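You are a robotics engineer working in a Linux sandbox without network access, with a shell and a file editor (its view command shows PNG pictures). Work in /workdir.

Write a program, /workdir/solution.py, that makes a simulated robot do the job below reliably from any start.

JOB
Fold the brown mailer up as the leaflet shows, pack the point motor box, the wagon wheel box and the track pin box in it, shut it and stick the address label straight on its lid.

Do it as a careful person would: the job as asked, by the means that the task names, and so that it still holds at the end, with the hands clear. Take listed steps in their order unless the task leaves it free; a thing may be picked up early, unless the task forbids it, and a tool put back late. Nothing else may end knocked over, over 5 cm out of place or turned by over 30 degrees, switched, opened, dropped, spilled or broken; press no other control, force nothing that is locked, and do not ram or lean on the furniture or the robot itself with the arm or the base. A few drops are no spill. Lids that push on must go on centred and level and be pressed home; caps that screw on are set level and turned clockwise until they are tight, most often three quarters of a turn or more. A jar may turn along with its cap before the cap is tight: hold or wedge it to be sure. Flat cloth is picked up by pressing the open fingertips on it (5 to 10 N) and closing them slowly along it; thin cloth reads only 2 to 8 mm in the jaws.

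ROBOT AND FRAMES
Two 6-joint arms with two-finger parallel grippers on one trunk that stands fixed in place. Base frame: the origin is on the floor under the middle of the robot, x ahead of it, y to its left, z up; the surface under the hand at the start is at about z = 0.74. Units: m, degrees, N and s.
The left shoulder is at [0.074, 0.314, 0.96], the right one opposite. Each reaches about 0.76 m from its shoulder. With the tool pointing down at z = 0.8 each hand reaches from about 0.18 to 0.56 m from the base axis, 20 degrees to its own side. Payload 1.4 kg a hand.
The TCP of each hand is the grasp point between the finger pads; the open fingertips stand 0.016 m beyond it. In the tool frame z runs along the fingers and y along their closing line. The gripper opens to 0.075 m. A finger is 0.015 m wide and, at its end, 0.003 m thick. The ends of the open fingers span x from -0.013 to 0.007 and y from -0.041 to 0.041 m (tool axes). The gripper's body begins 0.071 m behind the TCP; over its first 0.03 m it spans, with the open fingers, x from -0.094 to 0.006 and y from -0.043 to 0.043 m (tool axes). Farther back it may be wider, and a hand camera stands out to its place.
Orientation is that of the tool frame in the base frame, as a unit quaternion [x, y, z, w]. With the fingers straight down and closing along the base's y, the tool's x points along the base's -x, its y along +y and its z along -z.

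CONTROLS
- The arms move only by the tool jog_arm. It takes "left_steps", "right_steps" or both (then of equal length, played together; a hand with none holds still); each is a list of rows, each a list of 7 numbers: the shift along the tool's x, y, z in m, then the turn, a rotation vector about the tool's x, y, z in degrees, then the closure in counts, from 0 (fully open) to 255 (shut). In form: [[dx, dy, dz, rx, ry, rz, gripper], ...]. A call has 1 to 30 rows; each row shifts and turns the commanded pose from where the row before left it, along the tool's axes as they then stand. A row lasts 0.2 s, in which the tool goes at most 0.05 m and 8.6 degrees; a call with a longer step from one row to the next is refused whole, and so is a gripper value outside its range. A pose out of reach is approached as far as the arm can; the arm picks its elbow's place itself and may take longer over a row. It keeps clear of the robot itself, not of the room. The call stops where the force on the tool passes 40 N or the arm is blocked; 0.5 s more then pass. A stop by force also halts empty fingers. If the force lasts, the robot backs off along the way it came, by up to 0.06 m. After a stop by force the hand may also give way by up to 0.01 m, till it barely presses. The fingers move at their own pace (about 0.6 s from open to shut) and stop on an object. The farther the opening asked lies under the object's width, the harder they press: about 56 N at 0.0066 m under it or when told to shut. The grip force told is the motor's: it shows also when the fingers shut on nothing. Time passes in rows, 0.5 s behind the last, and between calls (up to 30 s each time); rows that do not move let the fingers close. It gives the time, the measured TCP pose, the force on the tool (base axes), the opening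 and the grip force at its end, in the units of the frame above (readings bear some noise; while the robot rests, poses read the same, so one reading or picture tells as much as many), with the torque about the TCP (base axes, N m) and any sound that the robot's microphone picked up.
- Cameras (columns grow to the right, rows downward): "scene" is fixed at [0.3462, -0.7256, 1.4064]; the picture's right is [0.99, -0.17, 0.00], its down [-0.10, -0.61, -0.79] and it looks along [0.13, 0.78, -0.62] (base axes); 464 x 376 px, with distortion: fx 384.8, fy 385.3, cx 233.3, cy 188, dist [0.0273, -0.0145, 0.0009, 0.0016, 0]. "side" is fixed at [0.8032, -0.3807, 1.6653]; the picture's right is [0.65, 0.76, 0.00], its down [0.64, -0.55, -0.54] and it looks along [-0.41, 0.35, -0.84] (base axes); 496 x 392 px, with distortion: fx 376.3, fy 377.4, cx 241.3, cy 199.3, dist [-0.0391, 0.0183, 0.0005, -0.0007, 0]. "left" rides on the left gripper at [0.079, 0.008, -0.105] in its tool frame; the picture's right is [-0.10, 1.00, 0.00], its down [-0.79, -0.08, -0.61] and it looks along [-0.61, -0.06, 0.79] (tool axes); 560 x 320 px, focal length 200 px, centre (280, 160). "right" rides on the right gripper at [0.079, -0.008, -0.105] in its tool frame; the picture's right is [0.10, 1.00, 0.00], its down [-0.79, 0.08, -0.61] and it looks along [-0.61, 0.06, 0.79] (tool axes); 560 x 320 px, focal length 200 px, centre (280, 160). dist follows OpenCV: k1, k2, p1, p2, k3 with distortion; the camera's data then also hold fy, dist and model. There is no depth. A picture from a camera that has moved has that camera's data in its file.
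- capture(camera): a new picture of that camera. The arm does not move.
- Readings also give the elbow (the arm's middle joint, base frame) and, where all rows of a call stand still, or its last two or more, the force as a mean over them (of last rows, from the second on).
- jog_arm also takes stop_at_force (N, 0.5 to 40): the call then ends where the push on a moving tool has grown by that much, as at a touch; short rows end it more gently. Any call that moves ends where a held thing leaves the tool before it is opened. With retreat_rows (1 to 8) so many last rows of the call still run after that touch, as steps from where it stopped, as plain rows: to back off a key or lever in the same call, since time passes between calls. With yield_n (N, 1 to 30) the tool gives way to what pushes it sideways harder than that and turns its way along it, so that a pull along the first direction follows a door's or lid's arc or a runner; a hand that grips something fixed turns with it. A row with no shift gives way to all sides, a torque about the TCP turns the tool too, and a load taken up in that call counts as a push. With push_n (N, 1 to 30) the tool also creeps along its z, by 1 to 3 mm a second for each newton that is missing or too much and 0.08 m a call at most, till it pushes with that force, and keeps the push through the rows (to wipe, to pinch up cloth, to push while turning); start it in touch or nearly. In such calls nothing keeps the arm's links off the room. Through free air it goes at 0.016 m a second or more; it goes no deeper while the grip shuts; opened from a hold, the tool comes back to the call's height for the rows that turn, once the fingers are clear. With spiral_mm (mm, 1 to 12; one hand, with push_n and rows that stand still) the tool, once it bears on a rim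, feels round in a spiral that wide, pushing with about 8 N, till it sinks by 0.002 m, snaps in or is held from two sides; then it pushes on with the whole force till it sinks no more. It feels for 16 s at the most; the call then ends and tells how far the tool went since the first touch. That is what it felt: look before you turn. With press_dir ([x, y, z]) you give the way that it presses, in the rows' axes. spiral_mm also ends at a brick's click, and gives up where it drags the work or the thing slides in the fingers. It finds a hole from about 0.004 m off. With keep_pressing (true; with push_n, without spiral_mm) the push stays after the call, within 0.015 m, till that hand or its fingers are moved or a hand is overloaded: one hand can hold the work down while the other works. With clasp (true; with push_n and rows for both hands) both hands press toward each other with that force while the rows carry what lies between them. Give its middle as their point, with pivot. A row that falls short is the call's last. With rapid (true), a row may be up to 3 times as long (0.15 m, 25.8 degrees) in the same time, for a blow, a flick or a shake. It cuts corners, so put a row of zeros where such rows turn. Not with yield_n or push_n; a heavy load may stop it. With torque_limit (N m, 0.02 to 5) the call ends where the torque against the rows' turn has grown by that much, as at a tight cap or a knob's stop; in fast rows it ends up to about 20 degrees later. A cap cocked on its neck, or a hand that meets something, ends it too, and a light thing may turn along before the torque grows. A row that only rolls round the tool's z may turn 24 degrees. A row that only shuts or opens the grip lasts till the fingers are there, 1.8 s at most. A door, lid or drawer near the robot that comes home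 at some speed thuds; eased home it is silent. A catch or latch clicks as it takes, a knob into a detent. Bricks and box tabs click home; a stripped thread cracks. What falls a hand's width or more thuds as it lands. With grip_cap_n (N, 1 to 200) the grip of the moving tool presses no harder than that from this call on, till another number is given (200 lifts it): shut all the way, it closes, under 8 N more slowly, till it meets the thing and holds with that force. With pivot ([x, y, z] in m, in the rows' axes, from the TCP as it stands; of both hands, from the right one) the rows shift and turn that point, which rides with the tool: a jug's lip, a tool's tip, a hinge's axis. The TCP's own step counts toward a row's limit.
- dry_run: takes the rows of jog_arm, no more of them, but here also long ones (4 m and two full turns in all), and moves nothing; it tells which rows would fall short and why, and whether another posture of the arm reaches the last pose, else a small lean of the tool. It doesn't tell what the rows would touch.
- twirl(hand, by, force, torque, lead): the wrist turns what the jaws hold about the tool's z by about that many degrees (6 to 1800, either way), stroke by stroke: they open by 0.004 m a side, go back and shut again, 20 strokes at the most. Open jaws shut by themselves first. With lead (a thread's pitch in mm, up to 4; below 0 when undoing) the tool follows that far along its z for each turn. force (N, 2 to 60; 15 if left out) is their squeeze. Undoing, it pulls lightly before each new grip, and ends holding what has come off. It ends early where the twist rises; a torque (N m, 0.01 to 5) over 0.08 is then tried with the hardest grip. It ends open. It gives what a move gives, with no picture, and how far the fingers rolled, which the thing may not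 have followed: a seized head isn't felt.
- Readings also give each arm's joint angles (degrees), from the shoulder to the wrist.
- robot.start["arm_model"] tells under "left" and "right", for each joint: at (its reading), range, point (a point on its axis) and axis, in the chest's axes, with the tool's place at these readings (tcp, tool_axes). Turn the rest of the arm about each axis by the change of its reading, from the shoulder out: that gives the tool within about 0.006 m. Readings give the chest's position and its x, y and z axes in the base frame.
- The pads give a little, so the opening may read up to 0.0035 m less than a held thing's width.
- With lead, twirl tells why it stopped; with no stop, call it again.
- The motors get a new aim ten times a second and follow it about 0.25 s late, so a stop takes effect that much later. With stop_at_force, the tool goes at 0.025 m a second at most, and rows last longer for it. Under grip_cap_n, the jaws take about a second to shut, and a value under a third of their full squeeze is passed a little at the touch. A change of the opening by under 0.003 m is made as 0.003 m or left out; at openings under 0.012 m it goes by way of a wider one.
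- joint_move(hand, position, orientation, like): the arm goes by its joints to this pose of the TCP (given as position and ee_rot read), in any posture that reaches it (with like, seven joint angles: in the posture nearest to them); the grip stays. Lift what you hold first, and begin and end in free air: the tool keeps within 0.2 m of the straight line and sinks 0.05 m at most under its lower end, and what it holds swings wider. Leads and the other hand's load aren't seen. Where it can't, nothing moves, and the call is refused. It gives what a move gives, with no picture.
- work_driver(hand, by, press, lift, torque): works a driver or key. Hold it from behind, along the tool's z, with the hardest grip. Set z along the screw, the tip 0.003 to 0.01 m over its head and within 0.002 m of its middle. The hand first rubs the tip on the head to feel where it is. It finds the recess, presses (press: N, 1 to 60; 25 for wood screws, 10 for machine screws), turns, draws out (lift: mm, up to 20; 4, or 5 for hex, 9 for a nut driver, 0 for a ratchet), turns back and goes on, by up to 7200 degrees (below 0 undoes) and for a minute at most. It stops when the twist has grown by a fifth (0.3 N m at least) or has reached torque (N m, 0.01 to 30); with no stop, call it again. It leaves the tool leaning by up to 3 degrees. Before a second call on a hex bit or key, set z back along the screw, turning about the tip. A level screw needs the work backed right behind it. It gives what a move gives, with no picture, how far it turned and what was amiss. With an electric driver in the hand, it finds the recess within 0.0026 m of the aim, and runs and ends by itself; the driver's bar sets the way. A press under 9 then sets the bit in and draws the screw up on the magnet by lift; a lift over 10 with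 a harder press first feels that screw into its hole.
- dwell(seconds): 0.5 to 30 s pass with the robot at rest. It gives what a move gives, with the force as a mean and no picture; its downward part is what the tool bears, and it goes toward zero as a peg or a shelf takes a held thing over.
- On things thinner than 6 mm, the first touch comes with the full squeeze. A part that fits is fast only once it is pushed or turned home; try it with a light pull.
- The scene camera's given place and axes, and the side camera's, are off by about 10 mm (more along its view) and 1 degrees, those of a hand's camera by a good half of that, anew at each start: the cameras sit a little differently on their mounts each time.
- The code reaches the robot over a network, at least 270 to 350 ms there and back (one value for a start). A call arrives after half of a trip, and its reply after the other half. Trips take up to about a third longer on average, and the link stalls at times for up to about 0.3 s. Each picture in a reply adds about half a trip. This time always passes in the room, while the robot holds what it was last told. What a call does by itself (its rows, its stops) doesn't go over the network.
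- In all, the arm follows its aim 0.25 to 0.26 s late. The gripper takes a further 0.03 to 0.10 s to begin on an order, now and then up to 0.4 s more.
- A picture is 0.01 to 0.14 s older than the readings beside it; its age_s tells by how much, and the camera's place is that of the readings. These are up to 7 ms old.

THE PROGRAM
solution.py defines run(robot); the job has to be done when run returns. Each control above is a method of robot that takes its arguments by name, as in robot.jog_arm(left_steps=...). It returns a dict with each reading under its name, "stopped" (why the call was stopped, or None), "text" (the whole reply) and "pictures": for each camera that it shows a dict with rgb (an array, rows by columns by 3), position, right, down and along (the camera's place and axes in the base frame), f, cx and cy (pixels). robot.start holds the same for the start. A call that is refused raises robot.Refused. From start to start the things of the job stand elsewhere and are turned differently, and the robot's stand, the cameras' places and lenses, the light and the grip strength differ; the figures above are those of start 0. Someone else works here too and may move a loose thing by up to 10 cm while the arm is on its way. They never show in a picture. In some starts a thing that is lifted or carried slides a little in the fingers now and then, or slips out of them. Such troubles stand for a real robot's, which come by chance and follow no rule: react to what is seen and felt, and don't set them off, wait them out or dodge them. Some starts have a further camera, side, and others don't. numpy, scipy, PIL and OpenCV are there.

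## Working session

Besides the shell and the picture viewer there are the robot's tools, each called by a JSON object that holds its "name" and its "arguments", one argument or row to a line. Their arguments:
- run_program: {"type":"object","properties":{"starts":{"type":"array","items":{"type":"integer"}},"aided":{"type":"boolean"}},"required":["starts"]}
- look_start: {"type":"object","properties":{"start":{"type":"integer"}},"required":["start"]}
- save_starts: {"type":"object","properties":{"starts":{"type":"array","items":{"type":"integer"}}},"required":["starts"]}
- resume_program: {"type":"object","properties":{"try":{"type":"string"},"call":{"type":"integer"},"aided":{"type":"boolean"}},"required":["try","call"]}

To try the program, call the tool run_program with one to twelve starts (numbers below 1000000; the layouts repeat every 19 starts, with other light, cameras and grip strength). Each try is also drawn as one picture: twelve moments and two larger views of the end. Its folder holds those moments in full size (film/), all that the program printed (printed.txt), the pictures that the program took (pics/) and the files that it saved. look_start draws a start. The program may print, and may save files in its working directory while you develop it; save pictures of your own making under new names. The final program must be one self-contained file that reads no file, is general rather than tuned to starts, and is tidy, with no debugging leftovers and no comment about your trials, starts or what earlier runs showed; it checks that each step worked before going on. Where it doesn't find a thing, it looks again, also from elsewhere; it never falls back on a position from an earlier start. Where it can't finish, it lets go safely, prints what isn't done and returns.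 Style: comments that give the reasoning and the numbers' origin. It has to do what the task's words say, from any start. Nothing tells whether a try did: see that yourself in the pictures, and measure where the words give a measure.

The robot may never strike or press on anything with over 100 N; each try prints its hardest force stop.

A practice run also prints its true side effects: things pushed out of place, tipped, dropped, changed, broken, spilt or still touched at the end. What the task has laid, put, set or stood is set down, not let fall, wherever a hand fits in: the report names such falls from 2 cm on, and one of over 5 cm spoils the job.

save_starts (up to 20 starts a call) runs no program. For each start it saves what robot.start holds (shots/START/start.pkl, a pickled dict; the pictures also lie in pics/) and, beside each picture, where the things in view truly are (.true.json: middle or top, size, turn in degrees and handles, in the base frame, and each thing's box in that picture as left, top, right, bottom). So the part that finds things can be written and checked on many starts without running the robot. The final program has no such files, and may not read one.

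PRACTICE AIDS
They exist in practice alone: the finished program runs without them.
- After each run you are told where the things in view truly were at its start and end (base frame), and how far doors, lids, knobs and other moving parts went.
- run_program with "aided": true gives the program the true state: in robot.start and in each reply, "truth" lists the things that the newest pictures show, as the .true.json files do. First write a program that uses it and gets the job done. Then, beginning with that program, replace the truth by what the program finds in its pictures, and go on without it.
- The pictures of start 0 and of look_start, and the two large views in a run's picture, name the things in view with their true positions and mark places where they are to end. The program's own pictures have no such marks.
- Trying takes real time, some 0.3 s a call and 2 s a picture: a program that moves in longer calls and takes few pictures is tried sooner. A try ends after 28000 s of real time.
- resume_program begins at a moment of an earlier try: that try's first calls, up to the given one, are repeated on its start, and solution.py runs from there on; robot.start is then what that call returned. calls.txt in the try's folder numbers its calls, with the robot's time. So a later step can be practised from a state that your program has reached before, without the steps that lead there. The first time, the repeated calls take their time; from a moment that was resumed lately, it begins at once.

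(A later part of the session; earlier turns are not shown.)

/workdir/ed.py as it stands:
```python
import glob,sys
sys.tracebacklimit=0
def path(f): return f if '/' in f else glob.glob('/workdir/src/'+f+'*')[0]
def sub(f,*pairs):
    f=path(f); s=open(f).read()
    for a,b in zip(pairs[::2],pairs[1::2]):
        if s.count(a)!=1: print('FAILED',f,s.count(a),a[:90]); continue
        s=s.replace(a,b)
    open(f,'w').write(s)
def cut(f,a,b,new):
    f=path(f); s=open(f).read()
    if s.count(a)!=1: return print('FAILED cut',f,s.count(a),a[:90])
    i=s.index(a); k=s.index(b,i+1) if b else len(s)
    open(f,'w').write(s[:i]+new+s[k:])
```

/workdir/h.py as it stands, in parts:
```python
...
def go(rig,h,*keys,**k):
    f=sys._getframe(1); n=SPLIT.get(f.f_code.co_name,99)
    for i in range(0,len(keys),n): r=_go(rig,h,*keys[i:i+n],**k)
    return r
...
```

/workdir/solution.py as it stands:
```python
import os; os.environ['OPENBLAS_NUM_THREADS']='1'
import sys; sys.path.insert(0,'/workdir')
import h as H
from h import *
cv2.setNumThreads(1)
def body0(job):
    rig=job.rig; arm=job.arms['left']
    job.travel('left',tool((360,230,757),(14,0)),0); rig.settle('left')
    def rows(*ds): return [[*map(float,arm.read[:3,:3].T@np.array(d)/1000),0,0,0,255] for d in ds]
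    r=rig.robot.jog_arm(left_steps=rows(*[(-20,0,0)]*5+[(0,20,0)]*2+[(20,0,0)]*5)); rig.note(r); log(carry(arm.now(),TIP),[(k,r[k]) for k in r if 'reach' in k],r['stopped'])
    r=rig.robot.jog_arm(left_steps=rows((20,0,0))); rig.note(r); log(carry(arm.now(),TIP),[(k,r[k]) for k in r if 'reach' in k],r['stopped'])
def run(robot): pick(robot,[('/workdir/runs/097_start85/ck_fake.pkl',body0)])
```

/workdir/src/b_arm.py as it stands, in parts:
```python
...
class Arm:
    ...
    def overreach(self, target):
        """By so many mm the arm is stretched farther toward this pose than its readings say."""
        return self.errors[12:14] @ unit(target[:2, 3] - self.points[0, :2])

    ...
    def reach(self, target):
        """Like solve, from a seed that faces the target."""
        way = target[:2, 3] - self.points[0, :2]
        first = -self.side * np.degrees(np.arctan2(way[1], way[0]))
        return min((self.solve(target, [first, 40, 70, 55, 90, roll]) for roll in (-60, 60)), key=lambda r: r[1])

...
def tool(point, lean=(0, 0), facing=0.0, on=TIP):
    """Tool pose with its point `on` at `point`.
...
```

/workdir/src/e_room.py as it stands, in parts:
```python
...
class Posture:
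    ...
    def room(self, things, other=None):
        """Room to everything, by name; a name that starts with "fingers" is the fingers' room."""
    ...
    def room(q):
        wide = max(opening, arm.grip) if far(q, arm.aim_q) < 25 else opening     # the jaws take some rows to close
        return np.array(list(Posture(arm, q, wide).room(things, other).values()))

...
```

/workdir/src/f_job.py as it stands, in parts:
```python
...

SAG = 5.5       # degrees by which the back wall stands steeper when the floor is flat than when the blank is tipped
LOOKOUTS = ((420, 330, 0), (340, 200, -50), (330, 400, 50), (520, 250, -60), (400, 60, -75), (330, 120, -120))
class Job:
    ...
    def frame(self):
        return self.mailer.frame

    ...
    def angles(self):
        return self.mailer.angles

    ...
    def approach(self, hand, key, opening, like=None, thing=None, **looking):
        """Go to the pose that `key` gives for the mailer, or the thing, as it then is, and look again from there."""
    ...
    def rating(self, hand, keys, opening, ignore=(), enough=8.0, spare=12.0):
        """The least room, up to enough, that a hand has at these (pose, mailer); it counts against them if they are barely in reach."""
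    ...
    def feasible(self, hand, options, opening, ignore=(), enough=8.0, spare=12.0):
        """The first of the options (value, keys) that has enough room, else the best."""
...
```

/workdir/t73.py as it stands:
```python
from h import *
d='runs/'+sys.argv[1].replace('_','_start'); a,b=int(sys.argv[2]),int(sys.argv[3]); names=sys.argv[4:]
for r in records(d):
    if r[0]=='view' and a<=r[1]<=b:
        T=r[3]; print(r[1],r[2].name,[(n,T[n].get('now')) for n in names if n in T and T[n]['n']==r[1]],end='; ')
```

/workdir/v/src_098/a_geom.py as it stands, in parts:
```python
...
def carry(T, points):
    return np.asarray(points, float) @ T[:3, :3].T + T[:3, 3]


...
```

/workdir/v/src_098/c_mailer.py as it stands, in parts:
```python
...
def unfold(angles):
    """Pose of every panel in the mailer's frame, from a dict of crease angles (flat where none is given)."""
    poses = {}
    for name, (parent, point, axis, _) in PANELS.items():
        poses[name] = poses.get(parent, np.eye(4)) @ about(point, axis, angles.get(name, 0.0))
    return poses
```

```bash
cd /workdir; python3 tr.py 098_91 443 460 | cut -c1-150; python3 t73.py 098_91 440 466 'back wall' 'left outer wall' | sed 's/back wall/B/g; s/left outer wall/L/g; s/[0-9]* [a-z]* \[\]; //g'; echo; python3 pv.py 098_91:443s,445l,457s,460l 4 1; sed -n 1,125p src/j_close.py
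```

```text
444 travel:132 approach:167 l[-15 242 27] F[1 -1 0] w30 g0 lead[0 2 -3 0 1 0]  
446 approach:174 lift_side:40 l[-15 242 25] F[0 1 0] w30 g0 lead[0 1 -1 0 0 0]  
447 settle:384 approach:175 l[-16 244 24] F[-1 -1 0] w30 g0 lead[2 1 -1 0 0 0]  
448 settle:384 approach:175 l[-16 243 24] F[-2 -1 1] w30 g0 lead[2 1 -1 0 0 0]  
449 lift_side:41 fold_side:175 r[38 -97 46] F[0 0 -2] w5 g1 lead[0 3 1 1 0 0]  
450 lift_side:42 fold_side:175 l[-14 223 29] F[-1 1 0] w30 g0 lead[1 -1 1 0 0 0]  
451 lift_side:43 fold_side:175 r[38 -88 48] F[-1 -1 0] w2 g56 lead[0 -1 -2 -1 0 0]  
452 lift_side:44 fold_side:175 l[-14 199 59] F[1 0 0] w30 g0 lead[1 -1 1 0 0 0]  
453 grasp:387 pinch:391 l[-14 199 59] F[0 0 -1] w0 g42 lead[1 -1 1 0 0 0]  
454 let_go:260 fold_side:194 l[-13 200 58] F[0 0 0] w14 g0 lead[0 0 0 0 0 0]  
455 let_go:267 fold_side:194 l[-13 218 97] F[-1 0 0] w14 g0 lead[1 0 0 0 0 0]  
456 travel:132 park:161 l[-48 379 210] F[0 -1 0] w14 g0 lead[0 0 0 0 0 0]  
442 scene [('B', 88.9), ('L', 0.2)]; 443 side [('B', 88.9), ('L', 0.2)]; 445 left [('B', 88.9)]; 457 left [('B', 48.9)]; 458 scene [('B', 48.9)]; 459 side [('B', 48.9)]; 460 right [('B', 49.0)]; 464 left [('L', 0.4)]; 465 scene [('L', 0.4)]; 466 side [('L', 0.4)]; 


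# ---------------------------------------------------------------- closing

LID_X = HALF_X + WALL               # the lid's crease on the flat blank
TUCK_X = LID_X + LID
WINGS = [hand + " wing" for hand in HANDS]


def wing_key(job, hand, lid, wing):
    """On a wing from its tip and slightly from outside; this one grip serves to turn both wing and lid."""
    k = SIDE[hand]
    panel = job.mailer.folded({"lid": lid, hand + " wing": wing}).panel(hand + " wing")
    return panel @ astride((LID_X + 62, k * (LID_Y + 43), CARD / 2), (-cosd(33), -k * sind(33), 0), (-sind(33), k * cosd(33), 0))


def wings_in(job):
    job.see("left", {"lid": (-8, 60), **dict.fromkeys(WINGS, (-4, 96))}, least=3, doubt=3)
    return min(job.angles[name] for name in WINGS) > 76 and job.angles["lid"] > 20


def fold_wings(job):
    """Turn both wings in and lower the lid until they stand inside the side walls, which then hold them."""
    rig = job.rig

    def key(hand, lid=None, wing=None):
        """Where the lid leans back, the hands do not follow it: they are at the end of their reach."""
        return wing_key(job, hand, max(job.angles["lid"], 2) if lid is None else lid, job.angles[hand + " wing"] if wing is None else wing)

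    def sweep(lid, wing):
        ends = [(max(job.angles["lid"], 2), lid)] + [(job.angles[name], job.angles[name] if wing is None else wing) for name in WINGS]
        steps = np.linspace(*np.transpose(ends), 2 + int(np.ptp(ends, axis=1).max() / 5))[1:]
        rig.both({hand: [key(hand, step[0], step[1 + i]) for step in steps] for i, hand in enumerate(HANDS)}, 120, 15)
        job.expect(dict(zip(("lid", *WINGS), steps[-1])))

    def act():
        shift_mailer(job, lambda: closing_station(job), move_tray)
        for hand in HANDS:
            job.approach(hand, lambda: withdrawn(key(hand), 45), 30, ranges={"lid": job.angles["lid"] + np.array([-8, 8])})
            job.busy.add(hand)
        rig.both({hand: [key(hand)] for hand in HANDS}, 80, 12)
        for hand in HANDS:
            rig.pinch(hand, 0.8, 4.5)
        if job.angles["lid"] < 12:
            sweep(62, None)         # so that the lid will rest at some 30 degrees, and keep the wings in
        sweep(10, None)
        sweep(10, 90.5)
        sweep(41, 90.3)
        rig.play({hand: [(arm.aim_q, 24)] for hand, arm in job.arms.items()}, may_stop=True)
        rig.both({hand: [withdrawn(key(hand), 45)] for hand in HANDS}, 80, 15)
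        job.busy.clear()
        job.expect({"lid": 36, **dict.fromkeys(WINGS, 87)})

    job.insist("turning the wings in", act, lambda: wings_in(job))


def tuck_key(job, lid, tuck, twist):
    """On the tuck flap from its left edge, so that the last joint turns it; `twist` turns the hand about the vertical."""
    T = job.mailer.folded({"lid": lid, "tuck": tuck}).panel("tuck") @ astride((TUCK_X + 44, 62, CARD / 2), (0, -1, 0), (1, 0, 0))
    return about(carry(T, TIP), UP, twist) @ T


def crease_tuck(job):
    """Bend the tuck flap until it stands at about 50 degrees; a right fingertip keeps the lid from giving way."""
    rig, posture = job.rig, (10, 50, 110, -50, 10, 110)     # the wrist lies level, turned as far in as it goes

    def prop(back):
        point = carry(unfold({**job.angles, "lid": job.angles["lid"] + 1})["lid"], (LID_X + 30, -35, -back))
        return job.frame @ tool(point, (0, 30), 90, CORNER + (0, 2, 0))

    def beside(twist):
        """The wrist does not turn as far back as the flap stands; the closing jaws gather it in."""
        keys = [tuck_key(job, job.angles["lid"], tuck, twist) for tuck in (job.angles["tuck"], max(job.angles["tuck"], 14))]
        return pose(keys[0][:3, 3], keys[1][:3, :3])

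    def act():
        job.approach("right", lambda: prop(20), 0)
        rig.go("right", prop(0), speed=40)
        rig.settle("right")
        job.busy.add("right")
        # The wrist's middle joint goes no lower than 2 degrees and loses 5 on the way, so it starts at 9 however the mailer lies.
        a, b = (job.arms["left"].solve(beside(twist), posture)[0][4] for twist in (15, 25))
        twist = np.clip(15 + (9 - a) * 10 / (b - a), -6, 16)
        job.approach("left", lambda: withdrawn(beside(twist), 40), 40, like=posture,
                     ranges={name: job.angles[name] + np.array([-8, 8]) for name in ("lid", "tuck")}, doubt=3)
        lid, tuck = job.angles["lid"], max(job.angles["tuck"], 14)
        rig.go("left", beside(twist), (tuck_key(job, lid + 2, tuck, twist), 10), speed=60, slack=25)
        rig.pinch("left", 0.8, 4.5)
        lid = max(lid - 2, 38)
        job.expect({"lid": lid, "tuck": 54})
        rig.go("left", *(tuck_key(job, lid, a, twist) for a in (*np.linspace(tuck, 98, 7)[1:], 84, 70, 54)), speed=70, slack=25)
        job.release("left", 25, 40)
        rig.go("right", prop(30))
        job.busy.clear()
        job.expect({"tuck": 48})

    def check():
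        job.see("left", {"lid": (20, 70), "tuck": (-10, 90)}, least=2)
        return job.angles["tuck"] > 32

    job.insist("creasing the tuck flap", act, check)


def vee_key(job, lid, tuck, r=54.0, off=3.0, lean=None, opening=None):
    """The left hand's open fingertips: one on the tuck flap, r from its crease, and one so far off the lid.

    With lean and opening given, only the fingertip on the lid is kept in place.
    """
    panels = unfold({"back": 90, "lid": lid, "tuck": tuck})
    on_tuck, on_lid = carry(panels["tuck"], (TUCK_X + r, 20, 0)), carry(panels["lid"], (TUCK_X - 36, 20, -off))
    point, finger = (on_tuck, -1) if lean is None else (on_lid, 1)
    if lean is None:
        span, normal = on_lid - on_tuck, panels["lid"][:3, 2]
        lean = max(0, np.degrees(np.arctan2(span[2], span[0])))
        opening = np.clip(span @ normal / (normal @ (cosd(lean), 0, sind(lean))), 0 if tuck > 70 else 58, OPEN)
    R = turn((0, -lean, 0)) @ fork((0, 0, 0), 0, 25, -90)[:3, :3]
    return job.frame @ pose(point - R @ (CORNER + (0, finger * opening / 2, 0)), R), opening


def tuck_tip(job):
    """How far the tuck flap's tip is inside the front wall, and how far above it."""
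    x, _, z = carry(unfold(job.angles)["tuck"], (TUCK_X + 68, 0, 0))
    return x + HALF_X - CARD / 2, z - WALL
```

View /workdir/v/a.png

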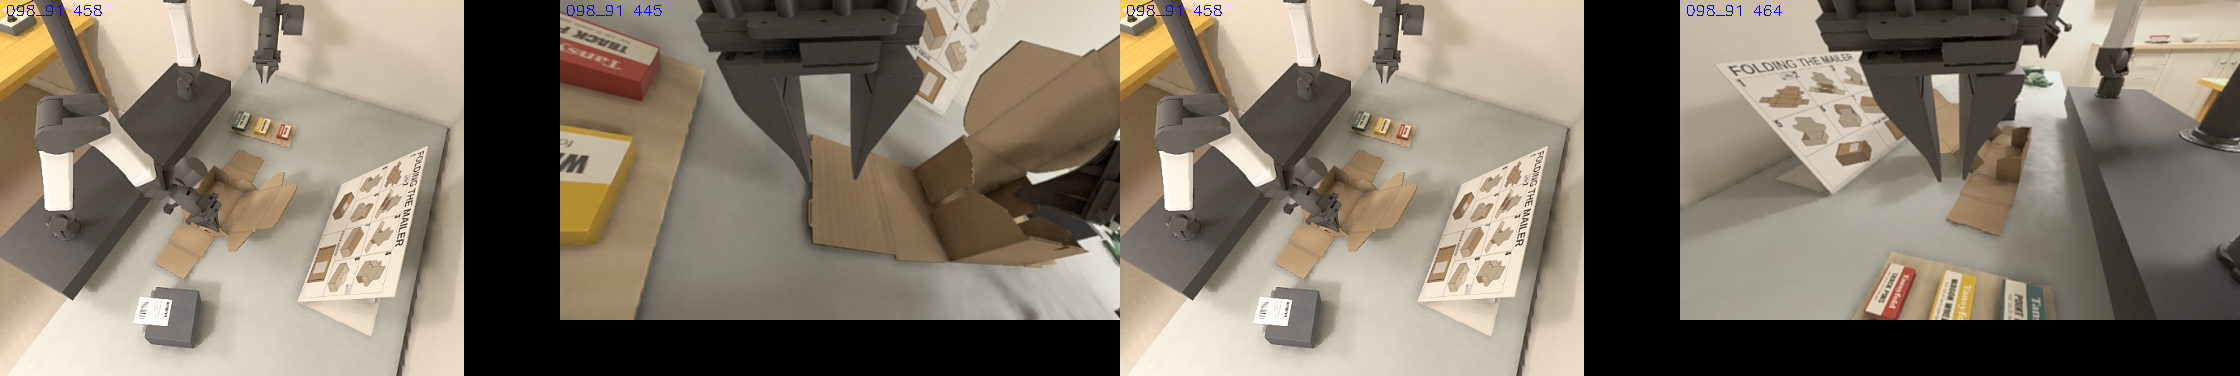

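```bash
cd /workdir; cat > e1.py <<'E'
from ed import *
sub('j_close','''    def prop(back):
''','''    def prop(back, forward):
''','tool(point, (0, 30), 90,','tool(point, (forward, 30), 90,',
'''        job.approach("right", lambda: prop(20), 0)
        rig.go("right", prop(0), speed=40)
''','''        forward = job.feasible("right", [(a, [(prop(20, a), job.mailer)]) for a in (0, 4, 8, 12)], 0, spare=25)
        job.approach("right", lambda: prop(20, forward), 0)
        rig.go("right", prop(0, forward), speed=40)
''','prop(30))','prop(30, forward))')
E
python3 e1.py; cat > t77.py <<'E'
from h import *
for d in sorted(glob.glob('runs/098_start*')):
    try: n,job,T=pickle.load(open(d+'/ck_wings.pkl','rb'))
    except: continue
    def prop(back,f):
        point = carry(unfold({**job.angles, "lid": job.angles["lid"] + 1})["lid"], (LID_X + 30, -35, -back))
        return job.frame @ tool(point, (f, 30), 90, CORNER + (0, 2, 0))
    arm=job.arms['right']
    print(d[5:],job.frame[:2,3].round(),round(job.angles['lid']),[(round(job.rating('right',[(prop(20,a),job.mailer)],0,spare=25)),round(arm.reach(prop(20,a))[0][2]),round(min(v for k,v in job.room('right',arm.reach(prop(0,a))[0],0).items() if k in('lid','tuck','right wing')))) for a in (0,4,8,12)],round(arm.overreach(prop(0,0))))
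E
python3 t77.py; cat dr.py
```

```text
098_start77 [467.  -9.] 38 [(-3, 27, 6), (8, 47, 4), (8, 58, -1), (8, 67, -2)] -21
098_start84 [470. -13.] 38 [(7, 44, 6), (8, 56, 3), (8, 66, 0), (8, 74, -3)] 0
098_start85 [470.  -9.] 40 [(3, 22, 9), (7, 44, 5), (8, 56, 1), (8, 65, -1)] -21
098_start87 [478.  -9.] 40 [(6, 38, 7), (8, 52, 4), (8, 62, -1), (8, 70, -2)] 0
098_start88 [471. -13.] 39 [(6, 37, 7), (8, 51, 4), (8, 62, -1), (8, 70, -2)] -6
098_start89 [470. -10.] 39 [(7, 50, 7), (8, 60, 4), (8, 69, -1), (8, 76, -2)] 8
098_start90 [469.  -7.] 41 [(-3, 44, 10), (8, 56, 6), (8, 66, 2), (8, 73, -1)] -5
098_start91 [471. -11.] 39 [(7, 43, 6), (8, 55, 4), (8, 65, 0), (8, 73, -3)] -4
098_start92 [471. -10.] 36 [(6, 37, 4), (8, 51, -1), (8, 62, -2), (5, 70, -6)] -4
098_start94 [474. -11.] 39 [(5, 35, 6), (8, 51, 4), (8, 61, -1), (8, 70, -2)] -5
import os; os.environ['OPENBLAS_NUM_THREADS']='1'
from h import *
import multiprocessing as mp
ENDS={'front':89,'back':37,**{f'{h} {e} ear':90 for h in HANDS for e in('front','back')}}
TRAY={**ENDS,'back':90,**side_angles('left',90,180),**side_angles('right',90,180)}
def f(s):
    def body(job):
        first=sys.argv[1].split(',')[0]
        if first!='fold_ends':
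            job.expect(ENDS if first=='fold_sides' else TRAY); job.mailer=Mailer(side_station(job,'left',-10) if first=='fold_sides' else job.station((360,0,0),(12,45,7)),job.angles)
            if first in('close','stick_label'):
                for b in job.boxes: b.frame=None
            if first=='stick_label': job.expect({'lid':90,'tuck':90,'left wing':90,'right wing':90}); job.mailer=Mailer(closing_station(job),job.angles)
        for n in sys.argv[1].split(','): getattr(lib,n)(job)
    dry(s,body)
if __name__=='__main__': mp.Pool(2).map(f,[int(x) for x in sys.argv[2:]] or range(19),1)
```

```bash
cd /workdir; sed -i 's/tool(point, (f, 30), 90/tool(point, f, 90/; s/for a in (0,4,8,12)/for a in ((0,30),(0,38),(3,36),(3,42),(0,46))/' t77.py; sed -i "s/round(min(v for k,v in job.room('right',arm.reach(prop(0,a))\[0\],0).items() if k in('lid','tuck','right wing')))/min((round(v),k[:7]) for k,v in job.room('right',arm.reach(prop(0,a))[0],0).items() if not k.startswith('fingers'))/" t77.py; python3 t77.py | cut -c1-200 | tr -d "'()"
```

```text
Traceback (most recent call last):
  File "/workdir/t77.py", line 9, in <module>
    print(d[5:],job.frame[:2,3].round(),round(job.angles['lid']),[(round(job.rating('right',[(prop(20,a),job.mailer)],0,spare=25)),round(arm.reach(prop(20,a))[0][2]),min((round(v),k[:7]) for k,v in job.room('right',arm.reach(prop(0,a))[0],0).items() if not k.startswith('fingers'))) for a in ((0,30),(0,38),(3,36),(3,42),(0,46))],round(arm.overreach(prop(0,0))))
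                                                                                                                                                                                                                                                                                                                                                              ~~~~^^^^^
  File "/workdir/t77.py", line 7, in prop
    return job.frame @ tool(point, f, 90, CORNER + (0, 2, 0))
                       ~~~~^^^^^^^^^^^^^^^^^^^^^^^^^^^^^^^^^^
  File "/workdir/src/b_arm.py", line 191, in tool
    R = turn((lean[1], -lean[0], 0)) @ turn((0, 0, facing)) @ np.diag([-1.0, 1.0, -1.0])
              ~~~~^^^
TypeError: 'int' object is not subscriptable
```

```bash
cd /workdir; sed -i 's/prop(0,0)/prop(0,(0,30))/' t77.py; python3 t77.py | cut -c1-200 | tr -d "'()"
```

```text
098_start77 [467.  -9.] 38 [-3, 27, 6, tuck, 7, 46, 6, lid, 8, 53, 3, lid, 8, 60, 2, lid, 8, 57, 6, lid] -21
098_start84 [470. -13.] 38 [7, 44, 6, tuck, 8, 55, 5, lid, 8, 61, 2, lid, 8, 67, 2, lid, 8, 64, 6, lid] 0
098_start85 [470.  -9.] 40 [3, 22, 9, lid, 7, 44, 8, right w, 8, 50, 5, lid, 8, 58, 5, lid, 8, 55, 8, right w] -21
098_start87 [478.  -9.] 40 [6, 38, 7, tuck, 8, 51, 6, lid, 8, 57, 3, lid, 8, 63, 3, lid, 8, 60, 7, lid] 0
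098_start88 [471. -13.] 39 [6, 37, 7, tuck, 8, 50, 6, lid, 8, 56, 3, lid, 8, 63, 3, lid, 8, 59, 7, lid] -6
098_start89 [470. -10.] 39 [7, 50, 7, tuck, 8, 60, 7, lid, 8, 65, 3, lid, 8, 71, 3, lid, 8, 68, 7, lid] 8
098_start90 [469.  -7.] 41 [-3, 44, 10, lid, 8, 56, 9, right w, 8, 61, 6, lid, 8, 67, 6, lid, 8, 64, 9, right w] -5
098_start91 [471. -11.] 39 [7, 43, 6, tuck, 8, 55, 6, lid, 8, 60, 2, lid, 8, 66, 2, lid, 8, 64, 6, lid] -4
098_start92 [471. -10.] 36 [6, 37, 4, tuck, 8, 50, 3, lid, 8, 56, -1, lid, 8, 63, 0, lid, 8, 60, 3, lid] -4
098_start94 [474. -11.] 39 [5, 35, 6, tuck, 8, 49, 6, lid, 8, 56, 2, lid, 8, 62, 2, lid, 8, 59, 6, lid] -5
```

```bash
cd /workdir; cp v/src_098/j_close.py src/; cat > e1.py <<'E'
from ed import *
sub('j_close','''    def prop(back):
''','''    def prop(back):
        """The hand leans far to its own side, which keeps the elbow bent."""
''','tool(point, (0, 30), 90,','tool(point, (0, 42), 90,')
E
python3 e1.py; (time python3 dr.py fold_ends,fold_sides) 2>&1 | cut -c1-220 | tail -32
```

```text
0 ears(345,-0,0) back(429,-0,0) front(429,-0,0) twisted(365,-10,0) left(365,-10,0) tray(365,-10,0) | lift_side:r:lid=3 lift_side:r:right wing=3 hold_back_up:r:right wing=4 Job.release:r:right wing=4 hold_back_up:r:lid=4 
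1 ears(345,0,-0) back(426,22,-0) front(426,22,-0) twisted(362,10,-2) left(362,10,-2) tray(365,110,-0) | lift_side:r:lid=3 lift_side:r:right wing=3 hold_back_up:r:right wing=4 Job.release:r:right wing=4 hold_back_up:r:lid
2 ears(345,-0,0) back(426,-21,0) front(426,-21,0) twisted(365,-20,0) left(365,-20,0) tray(365,10,0) | lift_side:r:lid=3 lift_side:r:right wing=3 hold_back_up:r:right wing=4 Job.release:r:right wing=4 hold_back_up:r:lid=4
3 ears(363,-0,-0) back(454,-0,-0) front(454,-0,-0) twisted(365,-10,-0) left(365,-10,-0) tray(365,-10,-0) | lift_side:r:lid=3 lift_side:r:right wing=3 hold_back_up:r:right wing=4 Job.release:r:right wing=4 hold_back_up:r:
4 ears(345,-0,0) back(436,-0,0) front(436,-0,0) twisted(365,-10,0) left(365,-10,0) tray(365,-10,0) | lift_side:r:lid=3 lift_side:r:right wing=3 hold_back_up:r:right wing=4 Job.release:r:right wing=4 hold_back_up:r:lid=4 
5 ears(345,-10,-0) back(430,-34,3) front(430,-34,3) twisted(365,-10,0) left(365,-10,0) tray(365,-10,0) | lift_side:r:lid=3 lift_side:r:right wing=3 hold_back_up:r:right wing=4 Job.release:r:right wing=4 hold_back_up:r:li
6 ears(309,-50,-0) back(430,-11,-0) front(430,-11,-0) twisted(365,-50,-1) left(365,-50,-1) tray(365,20,-0) | lift_side:r:lid=3 lift_side:r:right wing=3 hold_back_up:r:right wing=4 Job.release:r:right wing=4 hold_back_up:
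7 ears(345,20,0) back(430,56,0) front(430,56,0) twisted(368,10,0) left(368,10,0) tray(368,130,-1) | lift_side:r:lid=3 lift_side:r:right wing=3 hold_back_up:r:right wing=4 Job.release:r:right wing=4 hold_back_up:r:lid=4 J
8 ears(368,0,-0) back(457,0,-0) front(457,0,-0) twisted(368,-10,-0) left(368,-10,-0) tray(368,30,-0) | lift_side:r:lid=3 lift_side:r:right wing=3 hold_back_up:r:right wing=4 Job.release:r:right wing=4 hold_back_up:r:lid=
9 ears(345,-0,-0) back(424,-68,5) front(424,-68,5) twisted(365,-30,0) left(365,-30,0) tray(365,10,0) | lift_side:r:lid=3 lift_side:r:right wing=3 hold_back_up:r:right wing=4 Job.release:r:right wing=4 hold_back_up:r:lid=
10 ears(345,-0,0) back(429,-0,0) front(429,-0,0) twisted(365,-10,0) left(365,-10,0) tray(365,-10,0) | lift_side:r:lid=3 lift_side:r:right wing=3 hold_back_up:r:right wing=4 Job.release:r:right wing=4 hold_back_up:r:lid=4
11 ears(327,-0,0) back(430,-0,0) front(430,-0,0) twisted(365,-10,0) left(365,-10,0) tray(365,50,0) | lift_side:r:lid=3 lift_side:r:right wing=3 hold_back_up:r:right wing=4 Job.release:r:right wing=4 hold_back_up:r:lid=4 
12 ears(345,-0,0) back(429,-0,0) front(429,-0,0) twisted(365,-10,0) left(365,-10,0) tray(365,-10,0) | lift_side:r:lid=3 lift_side:r:right wing=3 hold_back_up:r:right wing=4 Job.release:r:right wing=4 hold_back_up:r:lid=4
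13 ears(354,-0,0) back(448,-0,0) front(448,-0,0) twisted(365,-10,0) left(365,-10,0) tray(365,-10,0) | lift_side:r:lid=3 lift_side:r:right wing=3 hold_back_up:r:right wing=4 Job.release:r:right wing=4 hold_back_up:r:lid=4
14 ears(327,-0,2) back(430,-56,-2) front(430,-56,-2) twisted(365,-30,-0) left(365,-30,-0) tray(365,20,-0) | lift_side:r:lid=3 lift_side:r:right wing=3 hold_back_up:r:right wing=4 Job.release:r:right wing=4 hold_back_up:r
15 ears(328,-10,2) back(430,-0,0) front(430,-0,0) twisted(365,-10,0) left(365,-10,0) tray(365,80,0) | lift_side:r:lid=3 lift_side:r:right wing=3 hold_back_up:r:right wing=4 Job.release:r:right wing=4 hold_back_up:r:lid=4
17 ears(354,-20,2) back(445,-101,2) front(445,-101,2) twisted(368,-30,0) left(368,-30,0) tray(368,-30,0) | lift_side:r:lid=3 lift_side:r:right wing=3 hold_back_up:r:right wing=4 Job.release:r:right wing=4 hold_back_up:r:
16 ears(322,20,0) back(427,0,0) front(427,0,0) twisted(365,-10,0) left(365,-10,0) tray(365,70,1) | lift_side:r:lid=3 lift_side:r:right wing=3 hold_back_up:r:right wing=4 Job.release:r:right wing=4 hold_back_up:r:lid=4 Jo
18 ears(340,-10,-0) back(430,11,-0) front(430,11,-0) twisted(365,-10,-1) left(365,-10,-1) tray(368,90,-0) | lift_side:r:lid=3 lift_side:r:right wing=3 hold_back_up:r:right wing=4 Job.release:r:right wing=4 hold_back_up:r

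real	3m1.306s
user	5m42.402s
sys	0m0.151s
```

```bash
cd /workdir; ./mk "survey(job)
mode=int(job.frame[0,3])%4; log('MODE',mode); real=H.lib.side_station
if mode in(1,2): H.lib.side_station=lambda job,hand,y: job.station((394,12,-4),(8,20,3),[{'back':90}])
fold_ends(job); H.lib.side_station=real
if mode==2: job.let_go(); job.see()
>fold_sides"; tail -12 solution.py
```

```text
cv2.setNumThreads(1)
def body0(job):
    survey(job)
    mode=int(job.frame[0,3])%4; log('MODE',mode); real=H.lib.side_station
    if mode in(1,2): H.lib.side_station=lambda job,hand,y: job.station((394,12,-4),(8,20,3),[{'back':90}])
    fold_ends(job); H.lib.side_station=real
    if mode==2: job.let_go(); job.see()
    fold_sides(job)
    pack(job)
    close(job)
    stick_label(job)
def run(robot): pick(robot,[(None,body0)])
```

{"name": "run_program", "arguments": {
  "starts": [99,112,113,96,123,95,97,98,100,101,102,105],
  "aided": true
}}

```text
start 99: the program ran to its end; ended at 1257 s after 875 calls; force stops 0; side effects: none; picture: runs/108_start99/film.png
truly, at the start (base frame, m): brown mailer middle [0.418, -0.017, 0.741], turned -97.0 degrees; point motor box middle [0.698, 0.307, 0.754], turned -145.0 degrees; brown mailer inside top [0.422, -0.018, 0.743], turned -97.0 degrees; wagon wheel box middle [0.651, 0.374, 0.754], turned -145.0 degrees; track pin box middle [0.604, 0.441, 0.754], turned -145.0 degrees; address label middle [0.53, -0.363, 0.815], turned -89.0 degrees; brown mailer right inner wall middle [0.391, -0.225, 0.741], turned to 0.0 degrees (shut 90.0, open 0.0); brown mailer right wall top middle [0.396, -0.186, 0.741], turned to 0.0 degrees (shut 90.0, open 0.0); label feeder middle [0.573, -0.362, 0.777], turned -89.0 degrees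; brown mailer right outer wall middle [0.402, -0.146, 0.741], turned to -0.0 degrees (shut 90.0, open 0.0); brown mailer right front ear middle [0.313, -0.12, 0.741], turned to -0.0 degrees (shut 90.0, open 0.0); brown mailer right back ear middle [0.494, -0.143, 0.741], turned to 0.0 degrees (shut 90.0, open 0.0)
truly, at the end (base frame, m): address label middle [0.485, -0.038, 0.814], turned -96.0 degrees; brown mailer left wall top middle [0.493, 0.074, 0.814], turned to 92.9 degrees (shut 90.0, open 0.0); label feeder middle [0.573, -0.362, 0.777], turned -89.0 degrees; brown mailer left outer wall middle [0.494, 0.077, 0.778], turned to 89.7 degrees (shut 90.0, open 0.0); brown mailer left inner wall middle [0.493, 0.071, 0.778], turned to 86.9 degrees (shut 90.0, open 0.0); brown mailer left lid wing middle [0.495, 0.066, 0.785], turned to 88.8 degrees (shut 90.0, open 0.0); order board middle [0.657, 0.374, 0.743], turned -145.0 degrees; brown mailer front wall middle [0.427, -0.01, 0.778], turned to 89.4 degrees (shut 90.0, open 0.0); brown mailer tuck flap middle [0.43, -0.01, 0.777], turned to 88.2 degrees (shut 90.0, open 0.0); brown mailer right wall top middle [0.474, -0.105, 0.814], turned to 94.6 degrees (shut 90.0, open 0.0); brown mailer lid middle [0.484, -0.016, 0.812], turned to 91.5 degrees (shut 90.0, open 0.0)
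truly, parts that move: brown mailer right inner wall turns from 90 (shut) to 0 (open) degrees: 0 at the start, -0.7 to 103.7 on the way, 84.9 at the end; brown mailer right wall top turns from 90 (shut) to 0 (open) degrees: 0 at the start, -0.8 to 99.2 on the way, 94.6 at the end; brown mailer right outer wall turns from 90 (shut) to 0 (open) degrees: -0 at the start, -0.1 to 90.3 on the way, 89.7 at the end; brown mailer right front ear turns from 90 (shut) to 0 (open) degrees: -0 at the start, -76 to 160.3 on the way, 89.5 at the end; brown mailer right back ear turns from 90 (shut) to 0 (open) degrees: 0 at the start, 0 to 165.8 on the way, 89.5 at the end; brown mailer left inner wall turns from 90 (shut) to 0 (open) degrees: 0 at the start, -0.1 to 110.8 on the way, 86.9 at the end; brown mailer left wall top turns from 90 (shut) to 0 (open) degrees: 0 at the start, 0 to 98.9 on the way, 92.9 at the end; brown mailer left front ear turns from 90 (shut) to 0 (open) degrees: -0 at the start, -76 to 160.6 on the way, 89.5 at the end

start 112: the program ran to its end; ended at 1269 s after 927 calls; force stops 1, the hardest at 44 N; side effects: none; picture: runs/108_start112/film.png
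truly, at the start (base frame, m): brown mailer middle [0.442, -0.122, 0.741], turned -106.0 degrees; point motor box middle [0.484, 0.228, 0.754], turned 111.0 degrees; brown mailer inside top [0.446, -0.123, 0.743], turned -106.0 degrees; wagon wheel box middle [0.56, 0.258, 0.754], turned 111.0 degrees; track pin box middle [0.636, 0.288, 0.754], turned 111.0 degrees; address label middle [0.525, -0.422, 0.815], turned -117.0 degrees; brown mailer right front ear middle [0.322, -0.207, 0.741], turned to -0.0 degrees (shut 90.0, open 0.0); brown mailer right outer wall middle [0.406, -0.247, 0.741], turned to -0.0 degrees (shut 90.0, open 0.0); brown mailer front wall middle [0.353, -0.096, 0.741], turned to 0.0 degrees (shut 90.0, open 0.0); brown mailer right wall top middle [0.395, -0.285, 0.741], turned to 0.0 degrees (shut 90.0, open 0.0); brown mailer right inner wall middle [0.384, -0.323, 0.741], turned to 0.0 degrees (shut 90.0, open 0.0); brown mailer right back ear middle [0.498, -0.258, 0.741], turned to 0.0 degrees (shut 90.0, open 0.0); brown mailer back wall middle [0.531, -0.147, 0.741], turned to -0.0 degrees (shut 90.0, open 0.0); brown mailer left front ear middle [0.385, 0.014, 0.741], turned to -0.0 degrees (shut 90.0, open 0.0); brown mailer left outer wall middle [0.477, 0.003, 0.741], turned to -0.0 degrees (shut 90.0, open 0.0); brown mailer right lid wing middle [0.589, -0.277, 0.741], turned to 0.0 degrees (shut 90.0, open 0.0)
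truly, at the end (base frame, m): address label middle [0.477, -0.032, 0.814], turned -93.0 degrees; label feeder middle [0.564, -0.442, 0.777], turned -117.0 degrees; brown mailer right wall top middle [0.469, -0.098, 0.814], turned to 93.3 degrees (shut 90.0, open 0.0); order board middle [0.56, 0.257, 0.743], turned 111.0 degrees; brown mailer right outer wall middle [0.469, -0.102, 0.778], turned to 89.6 degrees (shut 90.0, open 0.0); brown mailer right inner wall middle [0.469, -0.095, 0.778], turned to 86.2 degrees (shut 90.0, open 0.0); brown mailer right lid wing middle [0.472, -0.091, 0.785], turned to 89.2 degrees (shut 90.0, open 0.0); brown mailer left wall top middle [0.484, 0.081, 0.814], turned to 93.2 degrees (shut 90.0, open 0.0); brown mailer left outer wall middle [0.484, 0.085, 0.778], turned to 89.6 degrees (shut 90.0, open 0.0); brown mailer left inner wall middle [0.484, 0.078, 0.778], turned to 86.3 degrees (shut 90.0, open 0.0); brown mailer left lid wing middle [0.485, 0.073, 0.785], turned to 89.2 degrees (shut 90.0, open 0.0); brown mailer lid middle [0.477, -0.009, 0.812], turned to 91.5 degrees (shut 90.0, open 0.0); brown mailer front wall middle [0.42, -0.004, 0.778], turned to 89.4 degrees (shut 90.0, open 0.0); brown mailer tuck flap middle [0.423, -0.004, 0.777], turned to 88.2 degrees (shut 90.0, open 0.0); brown mailer back wall middle [0.532, -0.013, 0.778], turned to 90.9 degrees (shut 90.0, open 0.0)
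truly, parts that move: brown mailer right front ear turns from 90 (shut) to 0 (open) degrees: -0 at the start, -37.9 to 161.7 on the way, 89.5 at the end; brown mailer right outer wall turns from 90 (shut) to 0 (open) degrees: -0 at the start, -0.1 to 90.3 on the way, 89.6 at the end; brown mailer front wall turns from 90 (shut) to 0 (open) degrees: 0 at the start, 0 to 152 on the way, 89.4 at the end; brown mailer right wall top turns from 90 (shut) to 0 (open) degrees: 0 at the start, -0.2 to 99.2 on the way, 93.3 at the end; brown mailer right inner wall turns from 90 (shut) to 0 (open) degrees: 0 at the start, -0.2 to 109.7 on the way, 86.2 at the end; brown mailer right back ear turns from 90 (shut) to 0 (open) degrees: 0 at the start, 0 to 163.8 on the way, 89.5 at the end; brown mailer back wall turns from 90 (shut) to 0 (open) degrees: -0 at the start, -0 to 92.4 on the way, 90.9 at the end; brown mailer left front ear turns from 90 (shut) to 0 (open) degrees: -0 at the start, -37.9 to 160.6 on the way, 89.5 at the end

start 113: the program ran to its end; ended at 1280 s after 889 calls; force stops 0; side effects: none; picture: runs/108_start113/film.png
truly, at the start (base frame, m): brown mailer middle [0.308, 0.026, 0.741], turned -89.0 degrees; point motor box middle [0.353, 0.404, 0.754], turned 99.0 degrees; brown mailer inside top [0.312, 0.026, 0.743], turned -89.0 degrees; wagon wheel box middle [0.434, 0.416, 0.754], turned 99.0 degrees; track pin box middle [0.515, 0.428, 0.754], turned 99.0 degrees; address label middle [0.415, -0.319, 0.815], turned -116.0 degrees; brown mailer front wall middle [0.216, 0.024, 0.741], turned to 0.0 degrees (shut 90.0, open 0.0); brown mailer left inner wall middle [0.304, 0.235, 0.741], turned to 0.0 degrees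 (shut 90.0, open 0.0); brown mailer right front ear middle [0.219, -0.091, 0.741], turned to -0.0 degrees (shut 90.0, open 0.0); brown mailer right outer wall middle [0.311, -0.104, 0.741], turned to -0.0 degrees (shut 90.0, open 0.0); brown mailer left wall top middle [0.305, 0.196, 0.741], turned to 0.0 degrees (shut 90.0, open 0.0); brown mailer right wall top middle [0.312, -0.144, 0.741], turned to 0.0 degrees (shut 90.0, open 0.0); brown mailer back wall middle [0.401, 0.028, 0.741], turned to -0.0 degrees (shut 90.0, open 0.0); brown mailer right back ear middle [0.402, -0.087, 0.741], turned to 0.0 degrees (shut 90.0, open 0.0); order board middle [0.432, 0.416, 0.743], turned 99.0 degrees; brown mailer left outer wall middle [0.305, 0.156, 0.741], turned to -0.0 degrees (shut 90.0, open 0.0)
truly, at the end (base frame, m): address label middle [0.46, -0.04, 0.814], turned -92.0 degrees; label feeder middle [0.454, -0.338, 0.777], turned -116.0 degrees; order board middle [0.432, 0.416, 0.743], turned 99.0 degrees; brown mailer right wall top middle [0.463, -0.105, 0.814], turned to 94.6 degrees (shut 90.0, open 0.0); brown mailer right outer wall middle [0.463, -0.108, 0.778], turned to 89.7 degrees (shut 90.0, open 0.0); brown mailer right lid wing middle [0.465, -0.097, 0.785], turned to 89.2 degrees (shut 90.0, open 0.0); brown mailer right inner wall middle [0.463, -0.101, 0.778], turned to 84.8 degrees (shut 90.0, open 0.0); brown mailer left wall top middle [0.47, 0.075, 0.814], turned to 92.4 degrees (shut 90.0, open 0.0); brown mailer left outer wall middle [0.47, 0.079, 0.778], turned to 89.6 degrees (shut 90.0, open 0.0); brown mailer left inner wall middle [0.469, 0.072, 0.778], turned to 87.2 degrees (shut 90.0, open 0.0); brown mailer lid middle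 [0.467, -0.015, 0.812], turned to 91.4 degrees (shut 90.0, open 0.0); brown mailer front wall middle [0.409, -0.013, 0.778], turned to 89.3 degrees (shut 90.0, open 0.0); brown mailer tuck flap middle [0.412, -0.013, 0.777], turned to 88.2 degrees (shut 90.0, open 0.0); brown mailer back wall middle [0.522, -0.017, 0.778], turned to 91.0 degrees (shut 90.0, open 0.0)
truly, parts that move: brown mailer front wall turns from 90 (shut) to 0 (open) degrees: 0 at the start, 0 to 156 on the way, 89.3 at the end; brown mailer left inner wall turns from 90 (shut) to 0 (open) degrees: 0 at the start, -0.3 to 110.9 on the way, 87.2 at the end; brown mailer right front ear turns from 90 (shut) to 0 (open) degrees: -0 at the start, -52.4 to 160.7 on the way, 89.5 at the end; brown mailer right outer wall turns from 90 (shut) to 0 (open) degrees: -0 at the start, -0.1 to 90.3 on the way, 89.7 at the end; brown mailer left wall top turns from 90 (shut) to 0 (open) degrees: 0 at the start, -0.1 to 98.7 on the way, 92.4 at the end; brown mailer right wall top turns from 90 (shut) to 0 (open) degrees: 0 at the start, -0.3 to 99.4 on the way, 94.6 at the end; brown mailer back wall turns from 90 (shut) to 0 (open) degrees: -0 at the start, -0 to 92.4 on the way, 91 at the end; brown mailer right back ear turns from 90 (shut) to 0 (open) degrees: 0 at the start, 0 to 163.7 on the way, 89.5 at the end

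start 96: the program ran to its end; ended at 1643 s after 1121 calls; force stops 0; side effects: parcel lid is still touched; picture: runs/108_start96/film.png
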